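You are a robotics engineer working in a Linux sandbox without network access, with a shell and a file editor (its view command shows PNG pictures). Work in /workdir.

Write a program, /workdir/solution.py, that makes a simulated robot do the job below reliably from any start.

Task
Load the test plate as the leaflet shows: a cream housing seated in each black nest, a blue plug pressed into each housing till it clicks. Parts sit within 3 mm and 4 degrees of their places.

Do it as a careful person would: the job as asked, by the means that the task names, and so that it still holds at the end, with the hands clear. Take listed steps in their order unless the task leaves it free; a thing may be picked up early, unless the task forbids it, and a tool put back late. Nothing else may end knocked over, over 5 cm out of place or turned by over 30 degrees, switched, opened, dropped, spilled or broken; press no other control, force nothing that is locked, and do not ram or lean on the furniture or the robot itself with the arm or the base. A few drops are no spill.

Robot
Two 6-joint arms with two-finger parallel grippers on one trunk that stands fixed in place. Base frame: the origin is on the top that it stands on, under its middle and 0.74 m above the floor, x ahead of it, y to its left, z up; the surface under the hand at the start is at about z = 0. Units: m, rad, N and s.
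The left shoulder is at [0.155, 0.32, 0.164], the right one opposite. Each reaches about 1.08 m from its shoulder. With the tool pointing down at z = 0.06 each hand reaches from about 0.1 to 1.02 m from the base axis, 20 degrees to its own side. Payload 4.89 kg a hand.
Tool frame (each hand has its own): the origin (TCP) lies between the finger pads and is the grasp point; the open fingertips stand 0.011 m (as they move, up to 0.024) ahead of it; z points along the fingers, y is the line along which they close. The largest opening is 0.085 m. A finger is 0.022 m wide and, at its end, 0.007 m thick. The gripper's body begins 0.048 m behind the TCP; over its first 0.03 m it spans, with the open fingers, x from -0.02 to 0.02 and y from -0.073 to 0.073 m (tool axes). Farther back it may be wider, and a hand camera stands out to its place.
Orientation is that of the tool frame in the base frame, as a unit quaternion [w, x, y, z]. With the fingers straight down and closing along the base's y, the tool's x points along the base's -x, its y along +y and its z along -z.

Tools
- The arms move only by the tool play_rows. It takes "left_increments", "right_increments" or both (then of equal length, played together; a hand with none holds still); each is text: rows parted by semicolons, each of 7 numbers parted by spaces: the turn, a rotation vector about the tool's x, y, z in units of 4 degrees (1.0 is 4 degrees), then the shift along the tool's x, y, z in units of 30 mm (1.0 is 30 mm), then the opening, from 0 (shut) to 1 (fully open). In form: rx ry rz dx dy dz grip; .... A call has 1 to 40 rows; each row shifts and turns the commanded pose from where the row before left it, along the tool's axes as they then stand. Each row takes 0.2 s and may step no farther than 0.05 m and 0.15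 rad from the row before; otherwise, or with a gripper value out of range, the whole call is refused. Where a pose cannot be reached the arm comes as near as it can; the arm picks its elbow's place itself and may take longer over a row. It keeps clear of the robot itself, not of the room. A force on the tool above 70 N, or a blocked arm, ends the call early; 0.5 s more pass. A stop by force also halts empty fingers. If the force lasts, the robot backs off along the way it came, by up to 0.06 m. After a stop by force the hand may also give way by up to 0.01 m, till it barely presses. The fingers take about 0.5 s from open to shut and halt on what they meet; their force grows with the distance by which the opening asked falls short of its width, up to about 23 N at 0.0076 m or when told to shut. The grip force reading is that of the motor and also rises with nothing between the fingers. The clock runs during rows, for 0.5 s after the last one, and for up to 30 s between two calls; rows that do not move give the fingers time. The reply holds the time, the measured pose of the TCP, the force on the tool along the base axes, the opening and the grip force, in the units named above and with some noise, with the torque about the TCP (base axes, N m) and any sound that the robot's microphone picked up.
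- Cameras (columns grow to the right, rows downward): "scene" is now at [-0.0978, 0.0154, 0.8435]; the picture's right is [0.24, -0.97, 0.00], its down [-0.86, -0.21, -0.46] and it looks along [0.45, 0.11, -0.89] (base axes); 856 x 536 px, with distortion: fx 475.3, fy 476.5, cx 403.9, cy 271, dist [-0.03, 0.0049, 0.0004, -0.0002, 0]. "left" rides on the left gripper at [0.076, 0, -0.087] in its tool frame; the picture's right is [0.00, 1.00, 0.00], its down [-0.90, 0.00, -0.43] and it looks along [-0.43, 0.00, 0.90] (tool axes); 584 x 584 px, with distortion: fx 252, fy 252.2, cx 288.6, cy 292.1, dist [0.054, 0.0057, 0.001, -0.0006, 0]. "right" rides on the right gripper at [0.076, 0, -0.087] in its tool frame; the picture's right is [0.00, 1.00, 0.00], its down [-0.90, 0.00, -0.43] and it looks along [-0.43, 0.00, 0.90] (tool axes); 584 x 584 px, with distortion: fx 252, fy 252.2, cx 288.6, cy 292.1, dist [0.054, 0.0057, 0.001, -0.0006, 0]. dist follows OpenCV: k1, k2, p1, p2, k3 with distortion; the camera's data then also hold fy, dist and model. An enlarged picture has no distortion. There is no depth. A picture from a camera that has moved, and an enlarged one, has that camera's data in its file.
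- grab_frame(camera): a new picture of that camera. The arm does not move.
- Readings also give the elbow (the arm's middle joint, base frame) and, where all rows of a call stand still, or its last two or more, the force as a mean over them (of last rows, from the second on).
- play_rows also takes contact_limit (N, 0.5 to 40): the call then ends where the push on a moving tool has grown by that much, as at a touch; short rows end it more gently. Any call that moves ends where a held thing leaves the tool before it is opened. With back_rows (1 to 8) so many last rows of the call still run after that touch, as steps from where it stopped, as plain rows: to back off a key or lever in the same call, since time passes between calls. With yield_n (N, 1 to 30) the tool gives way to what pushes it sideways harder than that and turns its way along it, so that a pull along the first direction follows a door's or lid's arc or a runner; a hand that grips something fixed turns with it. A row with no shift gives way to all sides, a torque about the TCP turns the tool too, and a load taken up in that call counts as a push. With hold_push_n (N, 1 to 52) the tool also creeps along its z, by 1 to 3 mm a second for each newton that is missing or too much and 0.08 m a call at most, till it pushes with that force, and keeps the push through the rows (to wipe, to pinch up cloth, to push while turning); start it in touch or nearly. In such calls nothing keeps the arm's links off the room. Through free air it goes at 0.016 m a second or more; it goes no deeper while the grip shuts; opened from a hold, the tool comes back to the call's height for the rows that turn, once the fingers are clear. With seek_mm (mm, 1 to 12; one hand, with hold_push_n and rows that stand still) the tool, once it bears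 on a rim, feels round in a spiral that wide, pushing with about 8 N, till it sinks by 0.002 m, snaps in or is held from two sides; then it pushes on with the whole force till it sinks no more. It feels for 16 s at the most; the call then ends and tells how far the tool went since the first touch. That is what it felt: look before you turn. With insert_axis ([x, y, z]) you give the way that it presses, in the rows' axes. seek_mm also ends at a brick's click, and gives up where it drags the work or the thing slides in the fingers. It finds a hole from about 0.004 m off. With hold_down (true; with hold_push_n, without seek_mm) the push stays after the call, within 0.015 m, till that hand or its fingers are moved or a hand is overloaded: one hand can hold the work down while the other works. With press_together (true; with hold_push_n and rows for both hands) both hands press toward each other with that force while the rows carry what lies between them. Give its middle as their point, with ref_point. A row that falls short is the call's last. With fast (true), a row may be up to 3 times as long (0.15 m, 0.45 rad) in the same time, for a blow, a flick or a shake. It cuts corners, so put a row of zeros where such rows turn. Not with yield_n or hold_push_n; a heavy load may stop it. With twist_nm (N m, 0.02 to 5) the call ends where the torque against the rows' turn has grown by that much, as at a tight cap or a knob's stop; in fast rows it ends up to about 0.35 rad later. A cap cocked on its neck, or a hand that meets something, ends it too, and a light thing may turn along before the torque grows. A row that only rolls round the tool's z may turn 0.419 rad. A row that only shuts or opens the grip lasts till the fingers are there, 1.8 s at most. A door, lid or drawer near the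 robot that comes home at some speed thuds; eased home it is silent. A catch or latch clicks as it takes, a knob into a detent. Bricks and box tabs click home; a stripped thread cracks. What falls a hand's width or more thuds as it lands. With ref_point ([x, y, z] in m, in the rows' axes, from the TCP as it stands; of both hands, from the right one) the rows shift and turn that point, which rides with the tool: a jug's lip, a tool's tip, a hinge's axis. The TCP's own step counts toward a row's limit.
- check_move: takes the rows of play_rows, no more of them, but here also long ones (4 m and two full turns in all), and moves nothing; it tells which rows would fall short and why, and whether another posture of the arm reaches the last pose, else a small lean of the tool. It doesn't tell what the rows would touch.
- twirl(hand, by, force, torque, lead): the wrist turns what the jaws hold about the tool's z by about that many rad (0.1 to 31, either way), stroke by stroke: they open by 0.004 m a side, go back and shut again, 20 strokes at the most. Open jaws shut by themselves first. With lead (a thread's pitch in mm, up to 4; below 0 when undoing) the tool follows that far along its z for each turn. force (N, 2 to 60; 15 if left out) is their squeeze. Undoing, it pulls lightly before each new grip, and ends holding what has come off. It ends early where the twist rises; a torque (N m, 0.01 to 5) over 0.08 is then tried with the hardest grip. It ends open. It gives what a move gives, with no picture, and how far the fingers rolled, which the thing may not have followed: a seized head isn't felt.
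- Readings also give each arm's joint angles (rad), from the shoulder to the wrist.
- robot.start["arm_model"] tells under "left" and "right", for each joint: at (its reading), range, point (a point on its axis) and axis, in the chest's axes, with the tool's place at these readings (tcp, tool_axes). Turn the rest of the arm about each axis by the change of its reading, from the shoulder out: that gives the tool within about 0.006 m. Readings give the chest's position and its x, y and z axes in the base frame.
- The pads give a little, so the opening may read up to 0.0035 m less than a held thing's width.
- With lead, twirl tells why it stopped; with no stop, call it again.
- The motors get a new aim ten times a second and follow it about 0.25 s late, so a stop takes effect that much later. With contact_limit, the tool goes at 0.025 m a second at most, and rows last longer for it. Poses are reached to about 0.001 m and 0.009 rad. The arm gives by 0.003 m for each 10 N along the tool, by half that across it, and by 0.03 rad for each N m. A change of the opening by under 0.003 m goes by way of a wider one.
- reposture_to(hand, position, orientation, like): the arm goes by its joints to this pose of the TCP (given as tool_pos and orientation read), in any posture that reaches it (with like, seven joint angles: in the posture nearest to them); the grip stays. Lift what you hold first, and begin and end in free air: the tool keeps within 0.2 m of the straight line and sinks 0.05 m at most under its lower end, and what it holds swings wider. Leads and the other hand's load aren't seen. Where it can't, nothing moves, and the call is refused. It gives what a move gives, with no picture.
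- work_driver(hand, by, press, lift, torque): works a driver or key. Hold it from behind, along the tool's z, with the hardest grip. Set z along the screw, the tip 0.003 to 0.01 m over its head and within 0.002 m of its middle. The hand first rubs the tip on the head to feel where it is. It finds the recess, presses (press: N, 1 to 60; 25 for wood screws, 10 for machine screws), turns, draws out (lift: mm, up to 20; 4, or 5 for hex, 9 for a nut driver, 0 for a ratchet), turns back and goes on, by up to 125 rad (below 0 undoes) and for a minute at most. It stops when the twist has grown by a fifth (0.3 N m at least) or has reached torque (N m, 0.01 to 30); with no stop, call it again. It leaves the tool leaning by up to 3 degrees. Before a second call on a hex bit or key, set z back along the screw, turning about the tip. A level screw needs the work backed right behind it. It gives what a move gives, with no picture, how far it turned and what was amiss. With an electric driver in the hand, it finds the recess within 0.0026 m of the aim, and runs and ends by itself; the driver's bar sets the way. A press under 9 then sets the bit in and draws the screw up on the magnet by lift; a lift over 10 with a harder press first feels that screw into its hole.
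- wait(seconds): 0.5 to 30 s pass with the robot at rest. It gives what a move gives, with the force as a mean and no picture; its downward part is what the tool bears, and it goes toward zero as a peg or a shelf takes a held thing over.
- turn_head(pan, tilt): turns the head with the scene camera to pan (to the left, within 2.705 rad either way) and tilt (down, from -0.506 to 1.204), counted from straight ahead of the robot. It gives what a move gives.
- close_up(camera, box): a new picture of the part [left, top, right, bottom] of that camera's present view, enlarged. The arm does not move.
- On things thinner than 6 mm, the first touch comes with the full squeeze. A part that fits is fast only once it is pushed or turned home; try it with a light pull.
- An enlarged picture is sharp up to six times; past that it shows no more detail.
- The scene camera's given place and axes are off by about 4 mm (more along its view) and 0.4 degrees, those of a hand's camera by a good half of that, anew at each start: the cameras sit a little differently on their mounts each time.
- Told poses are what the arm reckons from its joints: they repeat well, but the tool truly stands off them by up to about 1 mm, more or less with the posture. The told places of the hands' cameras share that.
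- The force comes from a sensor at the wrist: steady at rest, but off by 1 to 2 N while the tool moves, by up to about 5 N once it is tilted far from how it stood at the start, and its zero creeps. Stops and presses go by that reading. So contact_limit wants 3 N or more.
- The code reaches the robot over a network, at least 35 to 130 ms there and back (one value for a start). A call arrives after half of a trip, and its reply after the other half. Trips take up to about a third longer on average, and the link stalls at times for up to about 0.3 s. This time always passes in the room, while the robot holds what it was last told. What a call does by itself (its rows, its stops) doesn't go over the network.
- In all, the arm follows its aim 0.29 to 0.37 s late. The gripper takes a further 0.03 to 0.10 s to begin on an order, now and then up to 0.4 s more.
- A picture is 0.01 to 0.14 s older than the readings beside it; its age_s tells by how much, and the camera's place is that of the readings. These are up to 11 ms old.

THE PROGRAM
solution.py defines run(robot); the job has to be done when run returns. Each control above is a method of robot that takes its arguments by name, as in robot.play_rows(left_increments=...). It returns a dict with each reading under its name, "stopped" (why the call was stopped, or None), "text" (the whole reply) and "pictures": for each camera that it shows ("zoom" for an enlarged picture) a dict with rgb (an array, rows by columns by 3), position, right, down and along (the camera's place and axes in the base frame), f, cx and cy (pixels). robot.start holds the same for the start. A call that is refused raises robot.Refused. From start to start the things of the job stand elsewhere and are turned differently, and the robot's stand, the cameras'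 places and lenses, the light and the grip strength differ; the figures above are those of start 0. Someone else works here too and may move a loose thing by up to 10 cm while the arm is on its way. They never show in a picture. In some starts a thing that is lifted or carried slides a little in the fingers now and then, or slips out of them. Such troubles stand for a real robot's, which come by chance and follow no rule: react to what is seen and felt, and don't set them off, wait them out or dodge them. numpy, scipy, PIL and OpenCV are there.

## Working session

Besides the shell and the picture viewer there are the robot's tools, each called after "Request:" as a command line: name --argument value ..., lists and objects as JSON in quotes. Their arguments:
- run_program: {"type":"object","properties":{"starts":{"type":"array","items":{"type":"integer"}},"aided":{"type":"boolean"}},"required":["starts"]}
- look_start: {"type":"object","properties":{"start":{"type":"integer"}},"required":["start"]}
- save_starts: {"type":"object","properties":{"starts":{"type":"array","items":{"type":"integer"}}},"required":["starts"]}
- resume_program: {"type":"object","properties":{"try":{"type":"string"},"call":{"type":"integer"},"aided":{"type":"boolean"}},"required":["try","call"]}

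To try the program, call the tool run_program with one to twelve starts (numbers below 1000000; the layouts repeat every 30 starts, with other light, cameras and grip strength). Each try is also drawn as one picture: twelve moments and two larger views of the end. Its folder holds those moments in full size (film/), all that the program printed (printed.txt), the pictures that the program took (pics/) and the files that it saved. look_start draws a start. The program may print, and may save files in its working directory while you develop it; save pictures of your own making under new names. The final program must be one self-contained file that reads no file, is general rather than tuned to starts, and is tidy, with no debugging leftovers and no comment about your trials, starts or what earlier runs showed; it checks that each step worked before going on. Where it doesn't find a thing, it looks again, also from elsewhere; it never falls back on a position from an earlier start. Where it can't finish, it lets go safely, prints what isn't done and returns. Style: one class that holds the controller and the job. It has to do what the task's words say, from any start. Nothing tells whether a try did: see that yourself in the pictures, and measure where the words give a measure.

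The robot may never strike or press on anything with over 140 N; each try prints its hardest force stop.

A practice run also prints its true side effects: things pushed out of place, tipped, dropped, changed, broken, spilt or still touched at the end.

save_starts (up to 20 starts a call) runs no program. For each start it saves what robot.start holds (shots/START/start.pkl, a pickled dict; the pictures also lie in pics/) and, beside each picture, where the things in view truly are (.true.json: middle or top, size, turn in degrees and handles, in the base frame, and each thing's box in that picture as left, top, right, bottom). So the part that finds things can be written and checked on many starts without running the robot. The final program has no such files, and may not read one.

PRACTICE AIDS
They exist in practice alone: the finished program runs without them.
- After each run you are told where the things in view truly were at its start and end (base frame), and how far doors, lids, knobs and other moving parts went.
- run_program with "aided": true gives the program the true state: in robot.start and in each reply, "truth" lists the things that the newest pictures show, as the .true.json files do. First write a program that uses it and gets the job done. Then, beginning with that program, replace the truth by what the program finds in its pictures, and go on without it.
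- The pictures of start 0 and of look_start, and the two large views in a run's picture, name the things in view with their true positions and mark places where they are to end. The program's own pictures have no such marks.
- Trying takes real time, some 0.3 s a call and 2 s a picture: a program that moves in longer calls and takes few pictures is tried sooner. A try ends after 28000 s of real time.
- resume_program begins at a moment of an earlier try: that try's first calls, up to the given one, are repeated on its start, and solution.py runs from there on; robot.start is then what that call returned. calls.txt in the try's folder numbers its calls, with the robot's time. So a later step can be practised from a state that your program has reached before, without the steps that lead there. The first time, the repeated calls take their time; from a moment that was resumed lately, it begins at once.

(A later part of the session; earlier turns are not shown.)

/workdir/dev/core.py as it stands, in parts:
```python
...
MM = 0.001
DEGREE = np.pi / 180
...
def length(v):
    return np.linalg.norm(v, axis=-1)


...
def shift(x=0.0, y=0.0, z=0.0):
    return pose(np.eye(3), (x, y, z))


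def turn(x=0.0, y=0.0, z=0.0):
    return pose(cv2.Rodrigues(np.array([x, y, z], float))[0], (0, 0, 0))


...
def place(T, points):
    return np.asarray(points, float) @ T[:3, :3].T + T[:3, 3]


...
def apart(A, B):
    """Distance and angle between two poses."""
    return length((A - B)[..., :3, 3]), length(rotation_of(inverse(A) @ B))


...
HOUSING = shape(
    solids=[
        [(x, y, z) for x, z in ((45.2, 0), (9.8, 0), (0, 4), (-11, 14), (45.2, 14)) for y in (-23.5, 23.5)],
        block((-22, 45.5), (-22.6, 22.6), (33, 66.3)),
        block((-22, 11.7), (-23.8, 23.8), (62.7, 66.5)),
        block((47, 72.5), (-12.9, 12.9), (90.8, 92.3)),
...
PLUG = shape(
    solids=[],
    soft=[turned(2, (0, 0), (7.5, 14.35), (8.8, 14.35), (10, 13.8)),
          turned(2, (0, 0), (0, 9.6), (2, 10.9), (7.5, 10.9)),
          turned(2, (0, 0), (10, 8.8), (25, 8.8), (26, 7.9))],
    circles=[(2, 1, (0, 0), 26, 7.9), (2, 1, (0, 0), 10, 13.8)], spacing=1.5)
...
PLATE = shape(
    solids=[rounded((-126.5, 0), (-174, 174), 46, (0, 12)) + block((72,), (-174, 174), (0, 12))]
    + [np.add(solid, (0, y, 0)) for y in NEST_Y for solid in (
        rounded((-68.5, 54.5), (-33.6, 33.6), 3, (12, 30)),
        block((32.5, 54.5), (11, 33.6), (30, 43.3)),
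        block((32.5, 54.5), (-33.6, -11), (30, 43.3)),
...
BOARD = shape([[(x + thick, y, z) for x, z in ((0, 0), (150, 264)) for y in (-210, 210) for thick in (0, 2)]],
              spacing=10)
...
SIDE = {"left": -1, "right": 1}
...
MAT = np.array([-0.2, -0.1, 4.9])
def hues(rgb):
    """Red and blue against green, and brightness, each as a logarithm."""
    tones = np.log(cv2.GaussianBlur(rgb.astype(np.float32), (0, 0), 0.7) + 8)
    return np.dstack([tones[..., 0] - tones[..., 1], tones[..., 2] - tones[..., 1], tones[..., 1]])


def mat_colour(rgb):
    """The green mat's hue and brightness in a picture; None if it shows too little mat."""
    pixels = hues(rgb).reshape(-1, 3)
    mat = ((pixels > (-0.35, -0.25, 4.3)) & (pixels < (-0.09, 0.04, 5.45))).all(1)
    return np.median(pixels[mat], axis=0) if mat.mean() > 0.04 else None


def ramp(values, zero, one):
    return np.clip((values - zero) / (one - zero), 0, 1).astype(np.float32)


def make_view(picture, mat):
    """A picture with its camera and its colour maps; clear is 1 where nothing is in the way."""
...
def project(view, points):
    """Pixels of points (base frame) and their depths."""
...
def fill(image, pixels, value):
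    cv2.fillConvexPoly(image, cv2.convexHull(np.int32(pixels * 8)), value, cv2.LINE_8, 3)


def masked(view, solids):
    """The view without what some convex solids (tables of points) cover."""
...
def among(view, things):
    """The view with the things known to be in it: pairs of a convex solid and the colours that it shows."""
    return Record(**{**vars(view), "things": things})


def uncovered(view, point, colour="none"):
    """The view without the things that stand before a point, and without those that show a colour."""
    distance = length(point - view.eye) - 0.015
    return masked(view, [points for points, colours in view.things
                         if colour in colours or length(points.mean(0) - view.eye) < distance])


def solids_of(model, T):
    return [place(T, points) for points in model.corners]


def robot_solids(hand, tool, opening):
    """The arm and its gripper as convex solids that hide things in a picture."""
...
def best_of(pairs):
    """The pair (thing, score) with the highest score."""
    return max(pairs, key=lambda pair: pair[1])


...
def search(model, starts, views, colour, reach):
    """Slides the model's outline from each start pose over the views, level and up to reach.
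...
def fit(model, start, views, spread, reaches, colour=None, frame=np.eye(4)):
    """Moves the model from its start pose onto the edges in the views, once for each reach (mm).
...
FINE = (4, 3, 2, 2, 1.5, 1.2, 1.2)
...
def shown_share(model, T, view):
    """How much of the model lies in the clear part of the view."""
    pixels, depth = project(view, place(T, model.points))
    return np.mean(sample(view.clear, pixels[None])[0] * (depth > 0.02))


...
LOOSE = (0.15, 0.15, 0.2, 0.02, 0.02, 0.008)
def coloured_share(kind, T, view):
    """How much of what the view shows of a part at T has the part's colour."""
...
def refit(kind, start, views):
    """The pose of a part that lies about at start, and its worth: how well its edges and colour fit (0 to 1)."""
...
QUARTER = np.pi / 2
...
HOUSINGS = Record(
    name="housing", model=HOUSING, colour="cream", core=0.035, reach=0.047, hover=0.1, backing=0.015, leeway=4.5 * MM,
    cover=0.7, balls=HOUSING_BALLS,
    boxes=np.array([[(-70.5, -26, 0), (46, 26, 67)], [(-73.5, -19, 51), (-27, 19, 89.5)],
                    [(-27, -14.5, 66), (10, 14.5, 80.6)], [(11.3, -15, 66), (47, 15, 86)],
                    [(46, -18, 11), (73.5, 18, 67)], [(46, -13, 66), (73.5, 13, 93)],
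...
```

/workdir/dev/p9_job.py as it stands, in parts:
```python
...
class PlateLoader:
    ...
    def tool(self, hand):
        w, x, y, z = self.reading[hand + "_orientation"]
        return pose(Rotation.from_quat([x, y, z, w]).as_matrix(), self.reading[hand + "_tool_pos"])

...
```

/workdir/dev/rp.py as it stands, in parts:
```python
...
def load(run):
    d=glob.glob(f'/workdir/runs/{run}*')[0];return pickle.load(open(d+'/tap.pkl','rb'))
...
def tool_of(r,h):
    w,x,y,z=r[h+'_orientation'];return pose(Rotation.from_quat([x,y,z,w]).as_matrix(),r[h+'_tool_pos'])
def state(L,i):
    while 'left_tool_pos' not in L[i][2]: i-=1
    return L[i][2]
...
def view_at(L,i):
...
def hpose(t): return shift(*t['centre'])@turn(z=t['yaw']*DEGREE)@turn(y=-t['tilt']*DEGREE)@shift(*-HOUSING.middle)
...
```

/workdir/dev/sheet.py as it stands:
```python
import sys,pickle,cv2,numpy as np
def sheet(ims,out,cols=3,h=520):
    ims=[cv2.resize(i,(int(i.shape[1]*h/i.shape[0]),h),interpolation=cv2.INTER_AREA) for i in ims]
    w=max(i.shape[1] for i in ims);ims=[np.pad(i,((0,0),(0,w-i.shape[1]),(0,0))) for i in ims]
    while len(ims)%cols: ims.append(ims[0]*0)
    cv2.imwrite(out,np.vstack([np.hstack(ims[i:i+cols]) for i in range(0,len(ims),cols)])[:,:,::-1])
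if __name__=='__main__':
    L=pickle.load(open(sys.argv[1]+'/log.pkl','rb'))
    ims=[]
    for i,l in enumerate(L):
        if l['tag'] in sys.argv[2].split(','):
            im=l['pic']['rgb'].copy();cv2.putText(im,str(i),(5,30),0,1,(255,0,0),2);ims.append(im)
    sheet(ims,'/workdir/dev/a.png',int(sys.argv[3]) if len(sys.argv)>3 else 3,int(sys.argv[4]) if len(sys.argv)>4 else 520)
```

```bash
cd /workdir/dev; cat > mkb.py <<'E'
# benchmark of near views of housings -> hb.pkl
from rp import *
import os,re
cases=[]
for d in sorted(glob.glob('/workdir/runs/03[012]*'))+glob.glob('/workdir/runs/027_start50'):
    run=os.path.basename(d); L=load(run); notes=open(d+'/notes.txt').read()
    m=re.findall(r'plate \[([-\d.]+), ([-\d.]+), [-\d.]+\] ([-\d.]+) \w+ leaflet \[([-\d.]+), ([-\d.]+)',notes)
    if not m: continue
    px,py,pa,lx,ly=map(float,m[-1]); plate=shift(px*MM,py*MM)@turn(z=pa*DEGREE)
    bright=run in('032_start78','027_start50')
    calls=[(int(a),b) for a,b in re.findall(r'\[(\d+) t\d+\] (again|place) housing',notes)]
    got=0
    for i,what in calls:
        while L[i][0]!='grab_frame': i-=1
        if not bright and (hash((run,i))%5 or got>2): continue
        v=view_at(L,i)
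        H=[t for t in v.truth if 'housing' in t['name']]
        if not H: continue
        t=min(H,key=lambda t:length(v.tool[:2,3]-t['centre'][:2]))
        if t['tilt']>1 or length(v.eye-t['centre'])>0.33: continue
        things=[(u,"") for u in solids_of(PLATE,plate)[4::4]]
        for o in v.truth:
            if o is t: continue
            if 'housing' in o['name']: things+=[(p,'cream') for p in solids_of(HOUSING,hpose(o))]
            if 'test plug' in o['name']: things+=[(p,'blue') for p in solids_of(PLUG,shift(*o['centre'])@shift(*-PLUG.middle))]
            if 'leaflet' in o['name']: things.append((solids_of(BOARD,shift(*o['centre'][:2])@turn(z=(o['yaw']+90)*DEGREE)@shift(-0.076))[0],'cream blue'))
        pic=dict(L[i][2]['pictures'][v.cam]); st=state(L,i)
        cases.append(dict(run=run,i=i,what=what,cam=v.cam,pic=pic,eye=v.eye,T=hpose(t),things=things,plate=plate,solids=[p for h in SIDE for p in robot_solids(h,tool_of(st,h),st[h+'_opening'])]));got+=1
    _M=globals()['_M'];_M.clear()
    print(run,got,flush=True)
pickle.dump(cases,open('hb.pkl','wb'));print(len(cases))
E
time python mkb.py | tail -5
```

```text
Traceback (most recent call last):
  File "/workdir/dev/mkb.py", line 29, in <module>
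    _M=globals()['_M'];_M.clear()
       ~~~~~~~~~^^^^^^
KeyError: '_M'

real	0m3.640s
user	0m3.776s
sys	0m0.058s
```

```bash
cd /workdir/dev; sed -i "s/_M=globals()\['_M'\];_M.clear()/__import__('rp')._M.clear()/" mkb.py; time python mkb.py | tail -5
```

```text
032_start86 3
032_start87 3
032_start90 0
032_start91 3
032_start92 0Traceback (most recent call last):
  File "/workdir/dev/mkb.py", line 16, in <module>
    v=view_at(L,i)
  File "/workdir/dev/rp.py", line 32, in view_at
    v.eye=place(tool_of(st,cam),mount(L,cam).eye)
                                ~~~~~^^^^^^^
  File "/workdir/dev/rp.py", line 22, in mount
    m=max((find_mount(make_view(decode(L[i][2])['pictures'][h],MAT),tool_of(state(L,i),h)) for i in I),key=lambda m:m.agreement);m.L=L;_M[id(L),h]=m
  File "/workdir/dev/rp.py", line 22, in <genexpr>
    m=max((find_mount(make_view(decode(L[i][2])['pictures'][h],MAT),tool_of(state(L,i),h)) for i in I),key=lambda m:m.agreement);m.L=L;_M[id(L),h]=m
                                ~~~~~~~~~~~~~~~~~~~~~~~~~~~^^^
KeyError: 'right'

real	1m40.748s
user	1m39.966s
sys	0m0.915s
```

```bash
cd /workdir/dev; sed -i "s#+glob.glob('/workdir/runs/027_start50')##" mkb.py; time python mkb.py | tail -2
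cat > hb3.py <<'E'
import sys
from rp import *
import rp
C=pickle.load(open('hb.pkl','rb'))
def view_of(c,target=None):
    pic=dict(c['pic']);rgb=cv2.imdecode(pic['rgb'],1);m=mat_colour(rgb)
    if target and m is not None and m[2]<target:
        rgb=np.clip(rgb*((np.exp(target)-8)/(np.exp(m[2])-8)),0,255).astype(np.uint8);m=mat_colour(rgb)
    pic['rgb']=rgb;v=make_view(pic,MAT if m is None else m);v.eye=c['eye'];v=among(masked(v,c['solids']),c['things']);v.rgb=rgb
    return v
def one(c,target):
    v=view_of(c,target);T=c['T'];mid=place(T,HOUSING.middle)
    F,w=refit(HOUSINGS,shift(0.002,-0.002,0.002)@T,[v]);e=length(place(F,HOUSING.middle)-mid)/MM
    vv=uncovered(v,mid,'cream');G,a=fit(HOUSING,T,[vv],(1e-4,1e-4,0.03,0.005,0.005,1e-5),FINE);cs=coloured_share(HOUSINGS,G,vv)
    wrong=[]
    for R in (turn(z=np.pi),turn(x=np.pi),turn(y=np.pi),turn(x=QUARTER),shift(x=0.03),shift(y=0.07),shift(y=-0.07)):
        S=T@shift(*HOUSING.middle)@R@shift(*-HOUSING.middle);W,ww=refit(HOUSINGS,S,[v])
        if apart(W,T)[0]>0.01 or apart(W,T)[1]>0.2: wrong.append(ww)
    off=[]
    for R in (shift(x=0.012),shift(y=0.01),shift(z=0.012)@turn(y=0.15)):
        G2,a2=fit(HOUSING,T@R,[vv],(1e-4,1e-4,0.03,0.005,0.005,1e-5),FINE)
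        if apart(G2,T@R)[0]<4.5*MM: off.append(a2)
    return w,e,a,cs,max(wrong+[0]),max(off+[0])
if __name__=='__main__':
    for name,cases,target in (('78',[c for c in C if '78' in c['run'] and c['cam']=='left'],None),('normal',[c for c in C if '78' not in c['run']][::2],None),('5.3',[c for c in C if '78' not in c['run']][::2],5.3)):
        R=np.array([one(c,target) for c in cases]);print(name,len(R))
        for k,n in enumerate(('worth','err','agree','cover','wrong','off')): print('  ',n,np.round(np.percentile(R[:,k],[0,10,50,90,100]),2))
        print('   ratio',np.round(np.percentile(R[:,4]/np.maximum(R[:,0],.01),[0,10,50,90,100]),2))
E
time python hb3.py
```

```text
032_start92 0
71
78 19
   worth [0.05 0.09 0.18 0.26 0.28]
   err [ 1.63  2.75  4.65  8.41 10.82]
   agree [0.18 0.23 0.32 0.42 0.48]
   cover [0.73 0.73 0.8  0.88 0.89]
   wrong [0.09 0.09 0.14 0.23 0.25]
   off [0.16 0.17 0.21 0.26 0.28]
   ratio [0.6  0.67 0.93 1.28 1.87]
normal 23
   worth [0.26 0.27 0.34 0.49 0.52]
   err [0.85 1.09 1.99 5.53 8.98]
   agree [0.48 0.5  0.54 0.57 0.58]
   cover [0.9  0.92 0.97 0.99 1.  ]
   wrong [0.17 0.2  0.25 0.29 0.37]
   off [0.22 0.27 0.29 0.33 0.35]
   ratio [0.48 0.53 0.71 0.88 0.93]
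5.3 23
   worth [0.07 0.09 0.15 0.34 0.37]
   err [ 0.79  1.3   4.19  7.12 12.76]
   agree [0.29 0.34 0.46 0.54 0.58]
   cover [0.66 0.7  0.77 0.93 0.97]
   wrong [0.07 0.09 0.15 0.19 0.33]
   off [0.19 0.23 0.26 0.31 0.34]
   ratio [0.49 0.59 0.87 1.12 1.24]
real	1m42.442s
user	1m41.332s
sys	0m1.104s

real	1m30.513s
user	1m29.705s
sys	0m0.946s
```

```bash
cd /workdir/dev; cat > hb4.py <<'E'
import sys,rp
from hb3 import *
import hb3
V=sys.argv[1]
_mv=rp.make_view
def make_view2(pic,mat):
    v=_mv(pic,mat);rgb=pic['rgb']
    sm=cv2.GaussianBlur(rgb.astype(np.float32),(0,0),0.8)
    if 'T' in V: v.tones=np.log(sm+30)-0.25*np.log(275-sm)
    if 'U' in V: v.tones=np.log(sm+30)-0.5*np.log(285-sm)
    if 'B' in V:
        burnt=cv2.erode((rgb.min(2)>244).astype(np.uint8),np.ones((5,5)))
        v.clear=v.clear*(1-burnt)
    return v
hb3.make_view=make_view2
for name,cases,target in (('78',[c for c in C if '78' in c['run'] and c['cam']=='left'],None),('normal',[c for c in C if '78' not in c['run']][::2],None),('5.3',[c for c in C if '78' not in c['run']][::2],5.3)):
    R=np.array([one(c,target) for c in cases]);print(V,name,len(R))
    for k,n in enumerate(('worth','err','agree','cover','wrong','off')): print('  ',n,np.round(np.percentile(R[:,k],[0,10,50,90,100]),2),end='')
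    print('\n   ratio',np.round(np.percentile(R[:,4]/np.maximum(R[:,0],.01),[0,10,50,90,100]),2),'offratio',np.round(np.percentile(R[:,5]/np.maximum(R[:,2],.01),[0,10,50,90,100]),2))
E
export OMP_NUM_THREADS=1; (python hb4.py B > a.log; python hb4.py BU >> a.log) & (python hb4.py T > b.log;  python hb4.py BT >> b.log); wait; cat a.log b.log
```

```text
B 78 19
   worth [0.09 0.11 0.21 0.27 0.3 ]   err [ 1.63  2.82  5.09  7.29 10.43]   agree [0.25 0.28 0.37 0.45 0.48]   cover [0.79 0.84 0.89 0.93 0.94]   wrong [0.17 0.19 0.23 0.27 0.32]   off [0.2  0.24 0.27 0.32 0.33]
   ratio [0.71 0.84 1.18 1.64 2.19] offratio [0.55 0.59 0.74 0.84 1.06]
B normal 23
   worth [0.26 0.27 0.35 0.49 0.52]   err [0.82 1.09 1.99 5.56 8.98]   agree [0.48 0.51 0.54 0.57 0.58]   cover [0.9  0.93 0.97 0.99 1.  ]   wrong [0.2  0.22 0.25 0.29 0.37]   off [0.22 0.27 0.31 0.35 0.39]
   ratio [0.48 0.53 0.74 0.92 0.96] offratio [0.42 0.47 0.57 0.68 0.71]
B 5.3 23
   worth [0.09 0.12 0.19 0.35 0.37]   err [ 0.97  1.31  3.89  8.33 12.78]   agree [0.38 0.44 0.48 0.55 0.58]   cover [0.7  0.78 0.85 0.96 0.97]   wrong [0.14 0.15 0.2  0.23 0.34]   off [0.27 0.29 0.34 0.39 0.4 ]
   ratio [0.54 0.71 1.   1.52 1.66] offratio [0.46 0.6  0.73 0.84 0.97]
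BU 78 19
   worth [0.12 0.12 0.24 0.3  0.31]   err [1.39 2.01 4.21 6.65 7.49]   agree [0.36 0.37 0.44 0.51 0.54]   cover [0.79 0.84 0.88 0.92 0.94]   wrong [0.2  0.21 0.24 0.31 0.33]   off [0.28 0.31 0.33 0.38 0.39]
   ratio [0.76 0.77 1.17 1.71 1.83] offratio [0.63 0.67 0.76 0.85 0.99]
BU normal 23
   worth [0.23 0.26 0.42 0.53 0.54]   err [0.53 0.94 2.02 5.58 7.04]   agree [0.49 0.53 0.56 0.59 0.59]   cover [0.9  0.93 0.97 0.99 0.99]   wrong [0.23 0.24 0.28 0.33 0.38]   off [0.28 0.3  0.34 0.37 0.39]
   ratio [0.5  0.53 0.7  0.93 1.04] offratio [0.5  0.53 0.61 0.68 0.72]
BU 5.3 23
   worth [0.08 0.12 0.21 0.39 0.51]   err [ 0.44  0.97  3.26  6.87 13.11]   agree [0.48 0.5  0.54 0.59 0.59]   cover [0.7  0.78 0.85 0.96 0.97]   wrong [0.14 0.17 0.23 0.26 0.36]   off [0.31 0.36 0.39 0.41 0.43]
   ratio [0.59 0.67 0.98 1.68 2.24] offratio [0.53 0.62 0.7  0.82 0.89]
T 78 19
   worth [0.06 0.1  0.19 0.28 0.29]   err [ 1.3   1.62  4.03  7.35 11.62]   agree [0.23 0.31 0.39 0.47 0.51]   cover [0.72 0.73 0.8  0.88 0.89]   wrong [0.11 0.12 0.16 0.24 0.26]   off [0.19 0.22 0.26 0.3  0.34]
   ratio [0.56 0.71 0.87 1.27 1.7 ] offratio [0.54 0.61 0.7  0.75 0.86]
T normal 23
   worth [0.26 0.28 0.41 0.52 0.54]   err [0.59 0.88 2.07 5.22 7.35]   agree [0.49 0.52 0.56 0.59 0.59]   cover [0.9  0.92 0.97 0.99 0.99]   wrong [0.18 0.22 0.26 0.32 0.38]   off [0.28 0.28 0.32 0.34 0.35]
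   ratio [0.49 0.52 0.65 0.8  0.89] offratio [0.51 0.51 0.57 0.63 0.64]
T 5.3 23
   worth [0.07 0.09 0.18 0.38 0.4 ]   err [ 0.74  1.17  4.48  6.9  13.09]   agree [0.36 0.38 0.52 0.56 0.59]   cover [0.66 0.7  0.77 0.93 0.97]   wrong [0.08 0.1  0.17 0.21 0.35]   off [0.24 0.26 0.29 0.32 0.34]
   ratio [0.52 0.55 0.9  1.12 1.32] offratio [0.49 0.51 0.58 0.67 0.77]
BT 78 19
   worth [0.11 0.12 0.23 0.3  0.31]   err [1.57 2.18 4.14 7.04 7.36]   agree [0.34 0.36 0.43 0.5  0.53]   cover [0.79 0.84 0.88 0.92 0.94]   wrong [0.2  0.2  0.24 0.3  0.33]   off [0.26 0.3  0.32 0.37 0.39]
   ratio [0.77 0.82 1.13 1.75 1.99] offratio [0.62 0.66 0.75 0.84 0.97]
BT normal 23
   worth [0.26 0.29 0.42 0.52 0.54]   err [0.59 0.88 2.07 5.22 7.35]   agree [0.49 0.52 0.56 0.59 0.59]   cover [0.9  0.93 0.97 0.99 0.99]   wrong [0.22 0.23 0.27 0.32 0.38]   off [0.28 0.3  0.33 0.35 0.4 ]
   ratio [0.49 0.52 0.67 0.89 1.  ] offratio [0.51 0.51 0.58 0.67 0.71]
BT 5.3 23
   worth [0.09 0.12 0.22 0.39 0.43]   err [ 0.74  1.    3.28  6.98 13.1 ]   agree [0.48 0.5  0.54 0.58 0.59]   cover [0.7  0.78 0.85 0.96 0.97]   wrong [0.13 0.17 0.23 0.26 0.35]   off [0.3  0.32 0.38 0.41 0.43]
   ratio [0.58 0.67 1.   1.66 1.87] offratio [0.51 0.59 0.71 0.82 0.88]
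```

```bash
cd /workdir/dev; cat > hb5.py <<'E'
import sys,rp
from hb3 import *
import hb3
_mv=rp.make_view
def filled(pic,mat,TH=244,SRC=215,S=2):
    rgb=pic['rgb']
    red, blue, light = np.moveaxis(hues(rgb) - np.float32([*(mat[:2] - MAT[:2]), 0]), 2, 0)
    lit = ramp(light, 3.2, 3.8)
    yellow = -blue / np.interp(light, (4.2, 5.2, 5.42, 5.52), (0.27, 0.2, 0.15, 0.08))
    cream = ramp(yellow, 0.3, 0.7) * ramp(blue, -0.52, -0.4) * ramp(np.abs(red - 0.04), 0.17, 0.1) * lit
    burnt=rgb.min(2)>TH
    rim=((rgb[...,1]>SRC)&~burnt).astype(np.float32)
    a=sum(cv2.GaussianBlur(cream*rim,(0,0),s)/s**3 for s in (2,5,12));b=sum(cv2.GaussianBlur(rim,(0,0),s)/s**3 for s in (2,5,12))
    g=(a+0.5e-5)/(b+1e-5)
    return np.where(burnt,g,cream).astype(np.float32)
if __name__=='__main__':
    ims=[]
    cs=[c for c in C if '78' in c['run'] and c['cam']=='left']
    for c,t in [(cs[0],None),(cs[4],None),(cs[8],None),(C[5],5.3),(C[30],5.3)]:
        v=view_of(c,t);m=mat_colour(v.rgb)
        ims.append(np.vstack([v.rgb[:420,80:500],np.dstack([filled({'rgb':v.rgb},m)*255]*3).astype(np.uint8)[:420,80:500]]))
    cv2.imwrite('a.png',np.hstack(ims)[...,::-1])
E
python hb5.py
```

```text
(no output)
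```

View /workdir/dev/a.png

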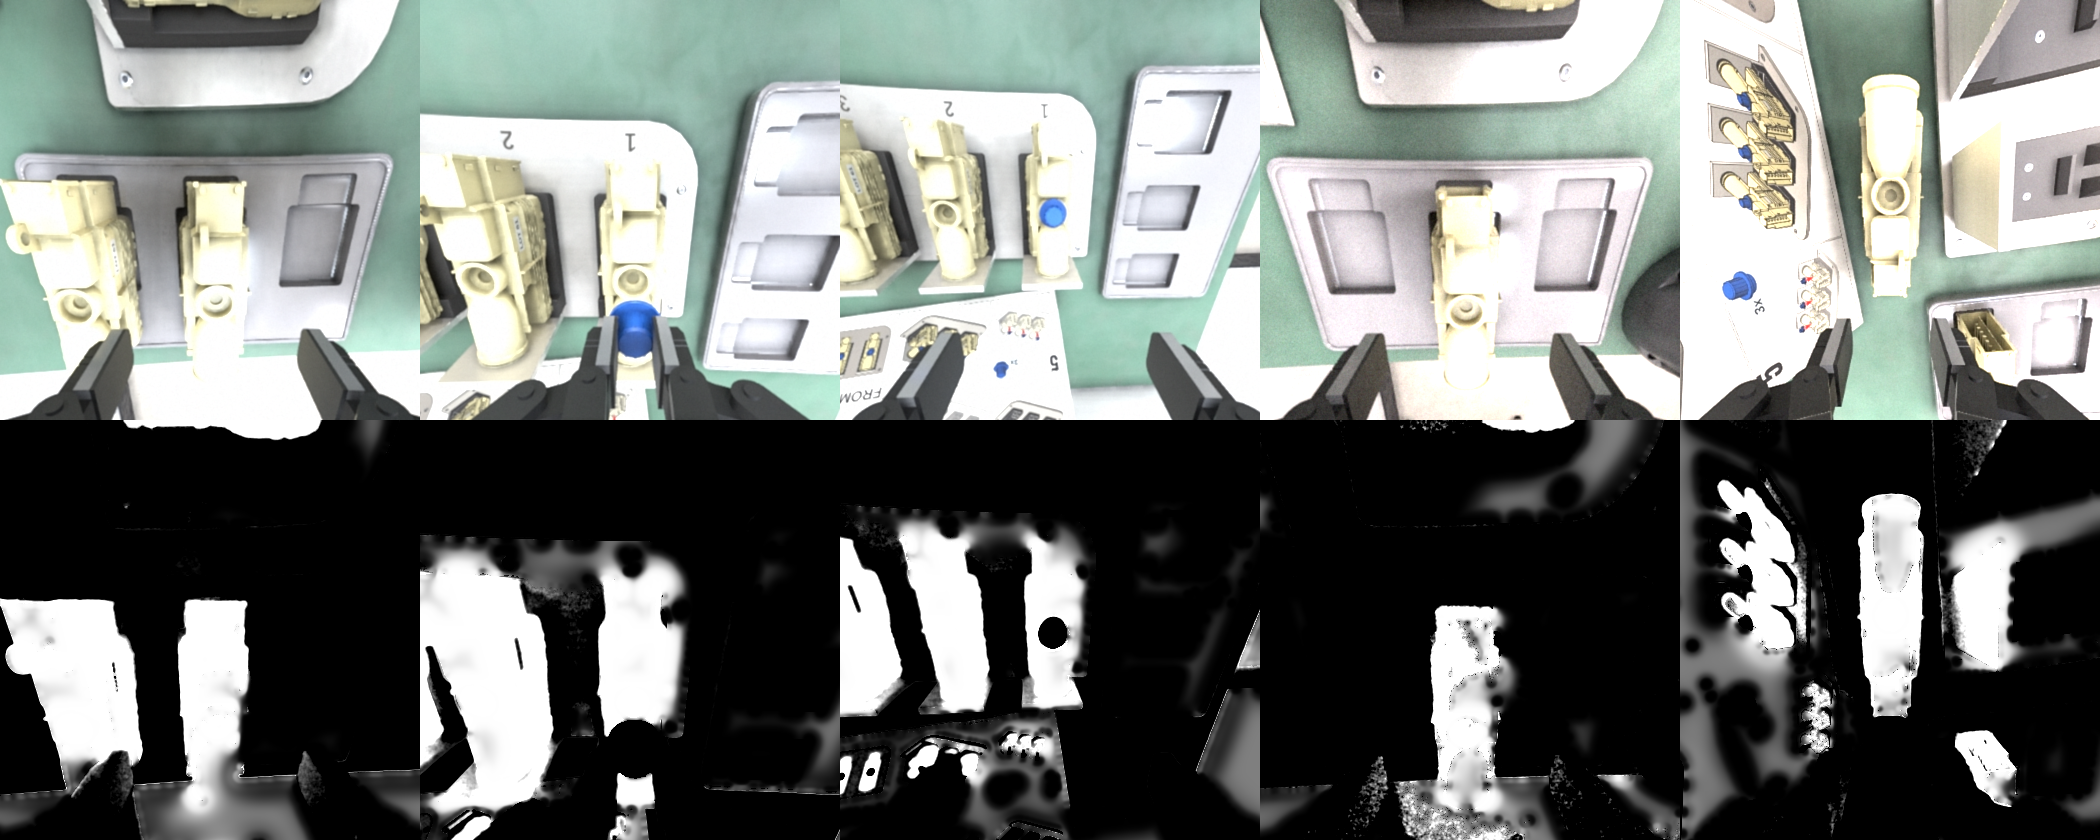

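```bash
cd /workdir/dev; cat > hb4.py <<'E'
import sys,rp
from hb3 import *
import hb3,hb5
V=sys.argv[1]
_mv=rp.make_view
def make_view2(pic,mat):
    v=_mv(pic,mat);rgb=pic['rgb']
    sm=cv2.GaussianBlur(rgb.astype(np.float32),(0,0),0.8)
    if 'T' in V: v.tones=np.log(sm+30)-0.25*np.log(275-sm)
    if 'F' in V: v.colours['cream']=hb5.filled(pic,mat)
    if 'H' in V: v.colours['cream']=np.where(rgb.min(2)>244,0.25+0.5*hb5.filled(pic,mat),hb5.filled(pic,mat)).astype(np.float32)
    v.sure=(rgb.min(2)<=240).astype(np.float32)
    return v
hb3.make_view=make_view2
def contrast(kind,T,view):
    inside=np.zeros_like(view.clear)
    for points in solids_of(kind.model,T): fill(inside,project(view,points)[0],1)
    size=0.09*length(kind.model.size)*view.focal[0]/length(view.eye-place(T,kind.model.middle))
    ring=cv2.dilate(inside,np.ones((2*int(size)+1,)*2))-inside
    sh=[]
    for a in (inside,ring):
        w=a*view.clear*view.sure; p=0.1*a.sum()+1
        sh.append(((w*view.colours[kind.colour]).sum()+0.5*p)/(w.sum()+p))
    return sh[0]-sh[1]
def refit2(kind,start,views):
    middle = place(start, kind.model.middle)
    plain = [uncovered(view, middle, kind.colour) for view in views]
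    T, _ = fit(kind.model, start, plain, LOOSE, (16, 12, 8, 6, 5), kind.colour)
    E=[uncovered(view, middle) for view in views]
    T, agreement = fit(kind.model, T, E, LOOSE, (6, *FINE))
    if 'D' in V: T,agreement=best_of([(T,agreement),fit(kind.model,start,E,LOOSE,(6,*FINE))])
    twins = [points.mean(0) for points, colours in views[0].things if kind.colour in colours]
    if any(length(twin - place(T, kind.model.middle)) < 0.45 * kind.model.size.min() for twin in twins): return T, 0.0
    if 'N' in V: return T,agreement*np.mean([contrast(kind,T,v) for v in plain])
    shown = np.mean([shown_share(kind.model, T, view) for view in plain])
    return T, agreement * search(kind.model, [T], plain, kind.colour, 2 * MM)[0][1] / np.sqrt(max(shown, 0.4))
hb3.refit=refit2
for name,cases,target in (('78',[c for c in C if '78' in c['run'] and c['cam']=='left'],None),('normal',[c for c in C if '78' not in c['run']][::2],None),('5.3',[c for c in C if '78' not in c['run']][::2],5.3)):
    R=np.array([one(c,target) for c in cases]);print(V,name,len(R),end='')
    for k,n in enumerate(('worth','err','agree','cover','wrong','off')):
        if k in (0,1,4): print('  ',n,np.round(np.percentile(R[:,k],[0,10,50,90,100]),2),end='')
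    print('   ratio',np.round(np.percentile(R[:,4]/np.maximum(R[:,0],.01),[10,50,90,100]),2))
E
export OMP_NUM_THREADS=1; (python hb4.py TF > a.log; python hb4.py TN >> a.log; python hb4.py THN >> a.log) & (python hb4.py TH > b.log;  python hb4.py TND >> b.log; python hb4.py TFD >> b.log); wait; cat a.log b.log
```

```text
TF 78 19   worth [0.13 0.15 0.27 0.34 0.36]   err [ 1.48  2.92  3.93  9.57 12.84]   wrong [0.16 0.19 0.25 0.31 0.38]   ratio [0.76 1.02 1.29 1.68]
TF normal 23   worth [0.26 0.28 0.42 0.52 0.54]   err [0.59 0.88 2.06 5.57 7.68]   wrong [0.22 0.23 0.26 0.32 0.38]   ratio [0.52 0.66 0.88 0.9 ]
TF 5.3 23   worth [0.1  0.14 0.23 0.44 0.47]   err [ 0.74  1.51  3.64  8.14 14.51]   wrong [0.1  0.14 0.21 0.26 0.39]   ratio [0.57 0.85 1.08 1.21]
TN 78 19   worth [0.13 0.2  0.3  0.36 0.42]   err [ 1.3   1.62  4.03  7.35 11.62]   wrong [0.18 0.2  0.24 0.33 0.36]   ratio [0.68 0.84 1.27 1.6 ]
TN normal 23   worth [0.3  0.32 0.45 0.49 0.51]   err [0.59 0.88 2.07 5.22 7.35]   wrong [0.22 0.25 0.27 0.31 0.35]   ratio [0.52 0.68 0.81 0.89]
TN 5.3 23   worth [0.16 0.19 0.29 0.41 0.45]   err [ 0.74  1.17  4.48  6.9  13.09]   wrong [0.16 0.18 0.22 0.29 0.33]   ratio [0.54 0.86 0.97 1.14]
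THN 78 19   worth [0.13 0.2  0.3  0.36 0.42]   err [1.57 2.12 4.31 6.79 7.43]   wrong [0.2  0.22 0.25 0.33 0.36]   ratio [0.71 0.92 1.26 1.69]
THN normal 23   worth [0.3  0.32 0.45 0.49 0.51]   err [0.59 0.88 1.88 5.44 7.37]   wrong [0.22 0.25 0.27 0.31 0.35]   ratio [0.52 0.66 0.81 0.89]
THN 5.3 23   worth [0.17 0.18 0.28 0.41 0.45]   err [ 0.74  1.45  4.19  6.94 13.08]   wrong [0.16 0.19 0.22 0.29 0.33]   ratio [0.55 0.83 1.08 1.18]
TH 78 19   worth [0.09 0.14 0.25 0.32 0.34]   err [1.57 2.12 4.31 6.79 7.43]   wrong [0.13 0.16 0.21 0.3  0.32]   ratio [0.76 0.96 1.31 1.9 ]
TH normal 23   worth [0.26 0.31 0.42 0.52 0.54]   err [0.59 0.88 1.88 5.44 7.37]   wrong [0.19 0.23 0.26 0.32 0.38]   ratio [0.52 0.63 0.81 0.89]
TH 5.3 23   worth [0.09 0.12 0.21 0.41 0.43]   err [ 0.74  1.45  4.19  6.94 13.08]   wrong [0.11 0.11 0.18 0.23 0.36]   ratio [0.59 0.87 1.11 1.27]
TND 78 19   worth [0.17 0.22 0.3  0.37 0.42]   err [ 1.28  1.51  3.24  6.4  11.62]   wrong [0.2  0.21 0.25 0.33 0.36]   ratio [0.7  0.84 1.21 1.24]
TND normal 23   worth [0.35 0.4  0.46 0.5  0.51]   err [0.4  0.7  1.41 3.44 7.35]   wrong [0.24 0.26 0.3  0.34 0.36]   ratio [0.52 0.63 0.76 0.92]
TND 5.3 23   worth [0.17 0.21 0.35 0.44 0.48]   err [ 0.82  0.95  1.65  5.09 13.09]   wrong [0.16 0.18 0.23 0.29 0.33]   ratio [0.58 0.7  0.87 0.98]
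TFD 78 19   worth [0.17 0.19 0.3  0.35 0.38]   err [ 1.28  2.    3.67  6.08 12.84]   wrong [0.16 0.21 0.26 0.32 0.38]   ratio [0.77 1.   1.2  1.33]
TFD normal 23   worth [0.27 0.34 0.47 0.54 0.54]   err [0.4  0.7  1.41 4.02 7.68]   wrong [0.22 0.23 0.29 0.33 0.38]   ratio [0.52 0.65 0.81 0.84]
TFD 5.3 23   worth [0.14 0.16 0.28 0.44 0.53]   err [0.82 0.95 1.65 3.59 6.75]   wrong [0.1  0.16 0.21 0.26 0.39]   ratio [0.57 0.75 0.99 1.1 ]
```

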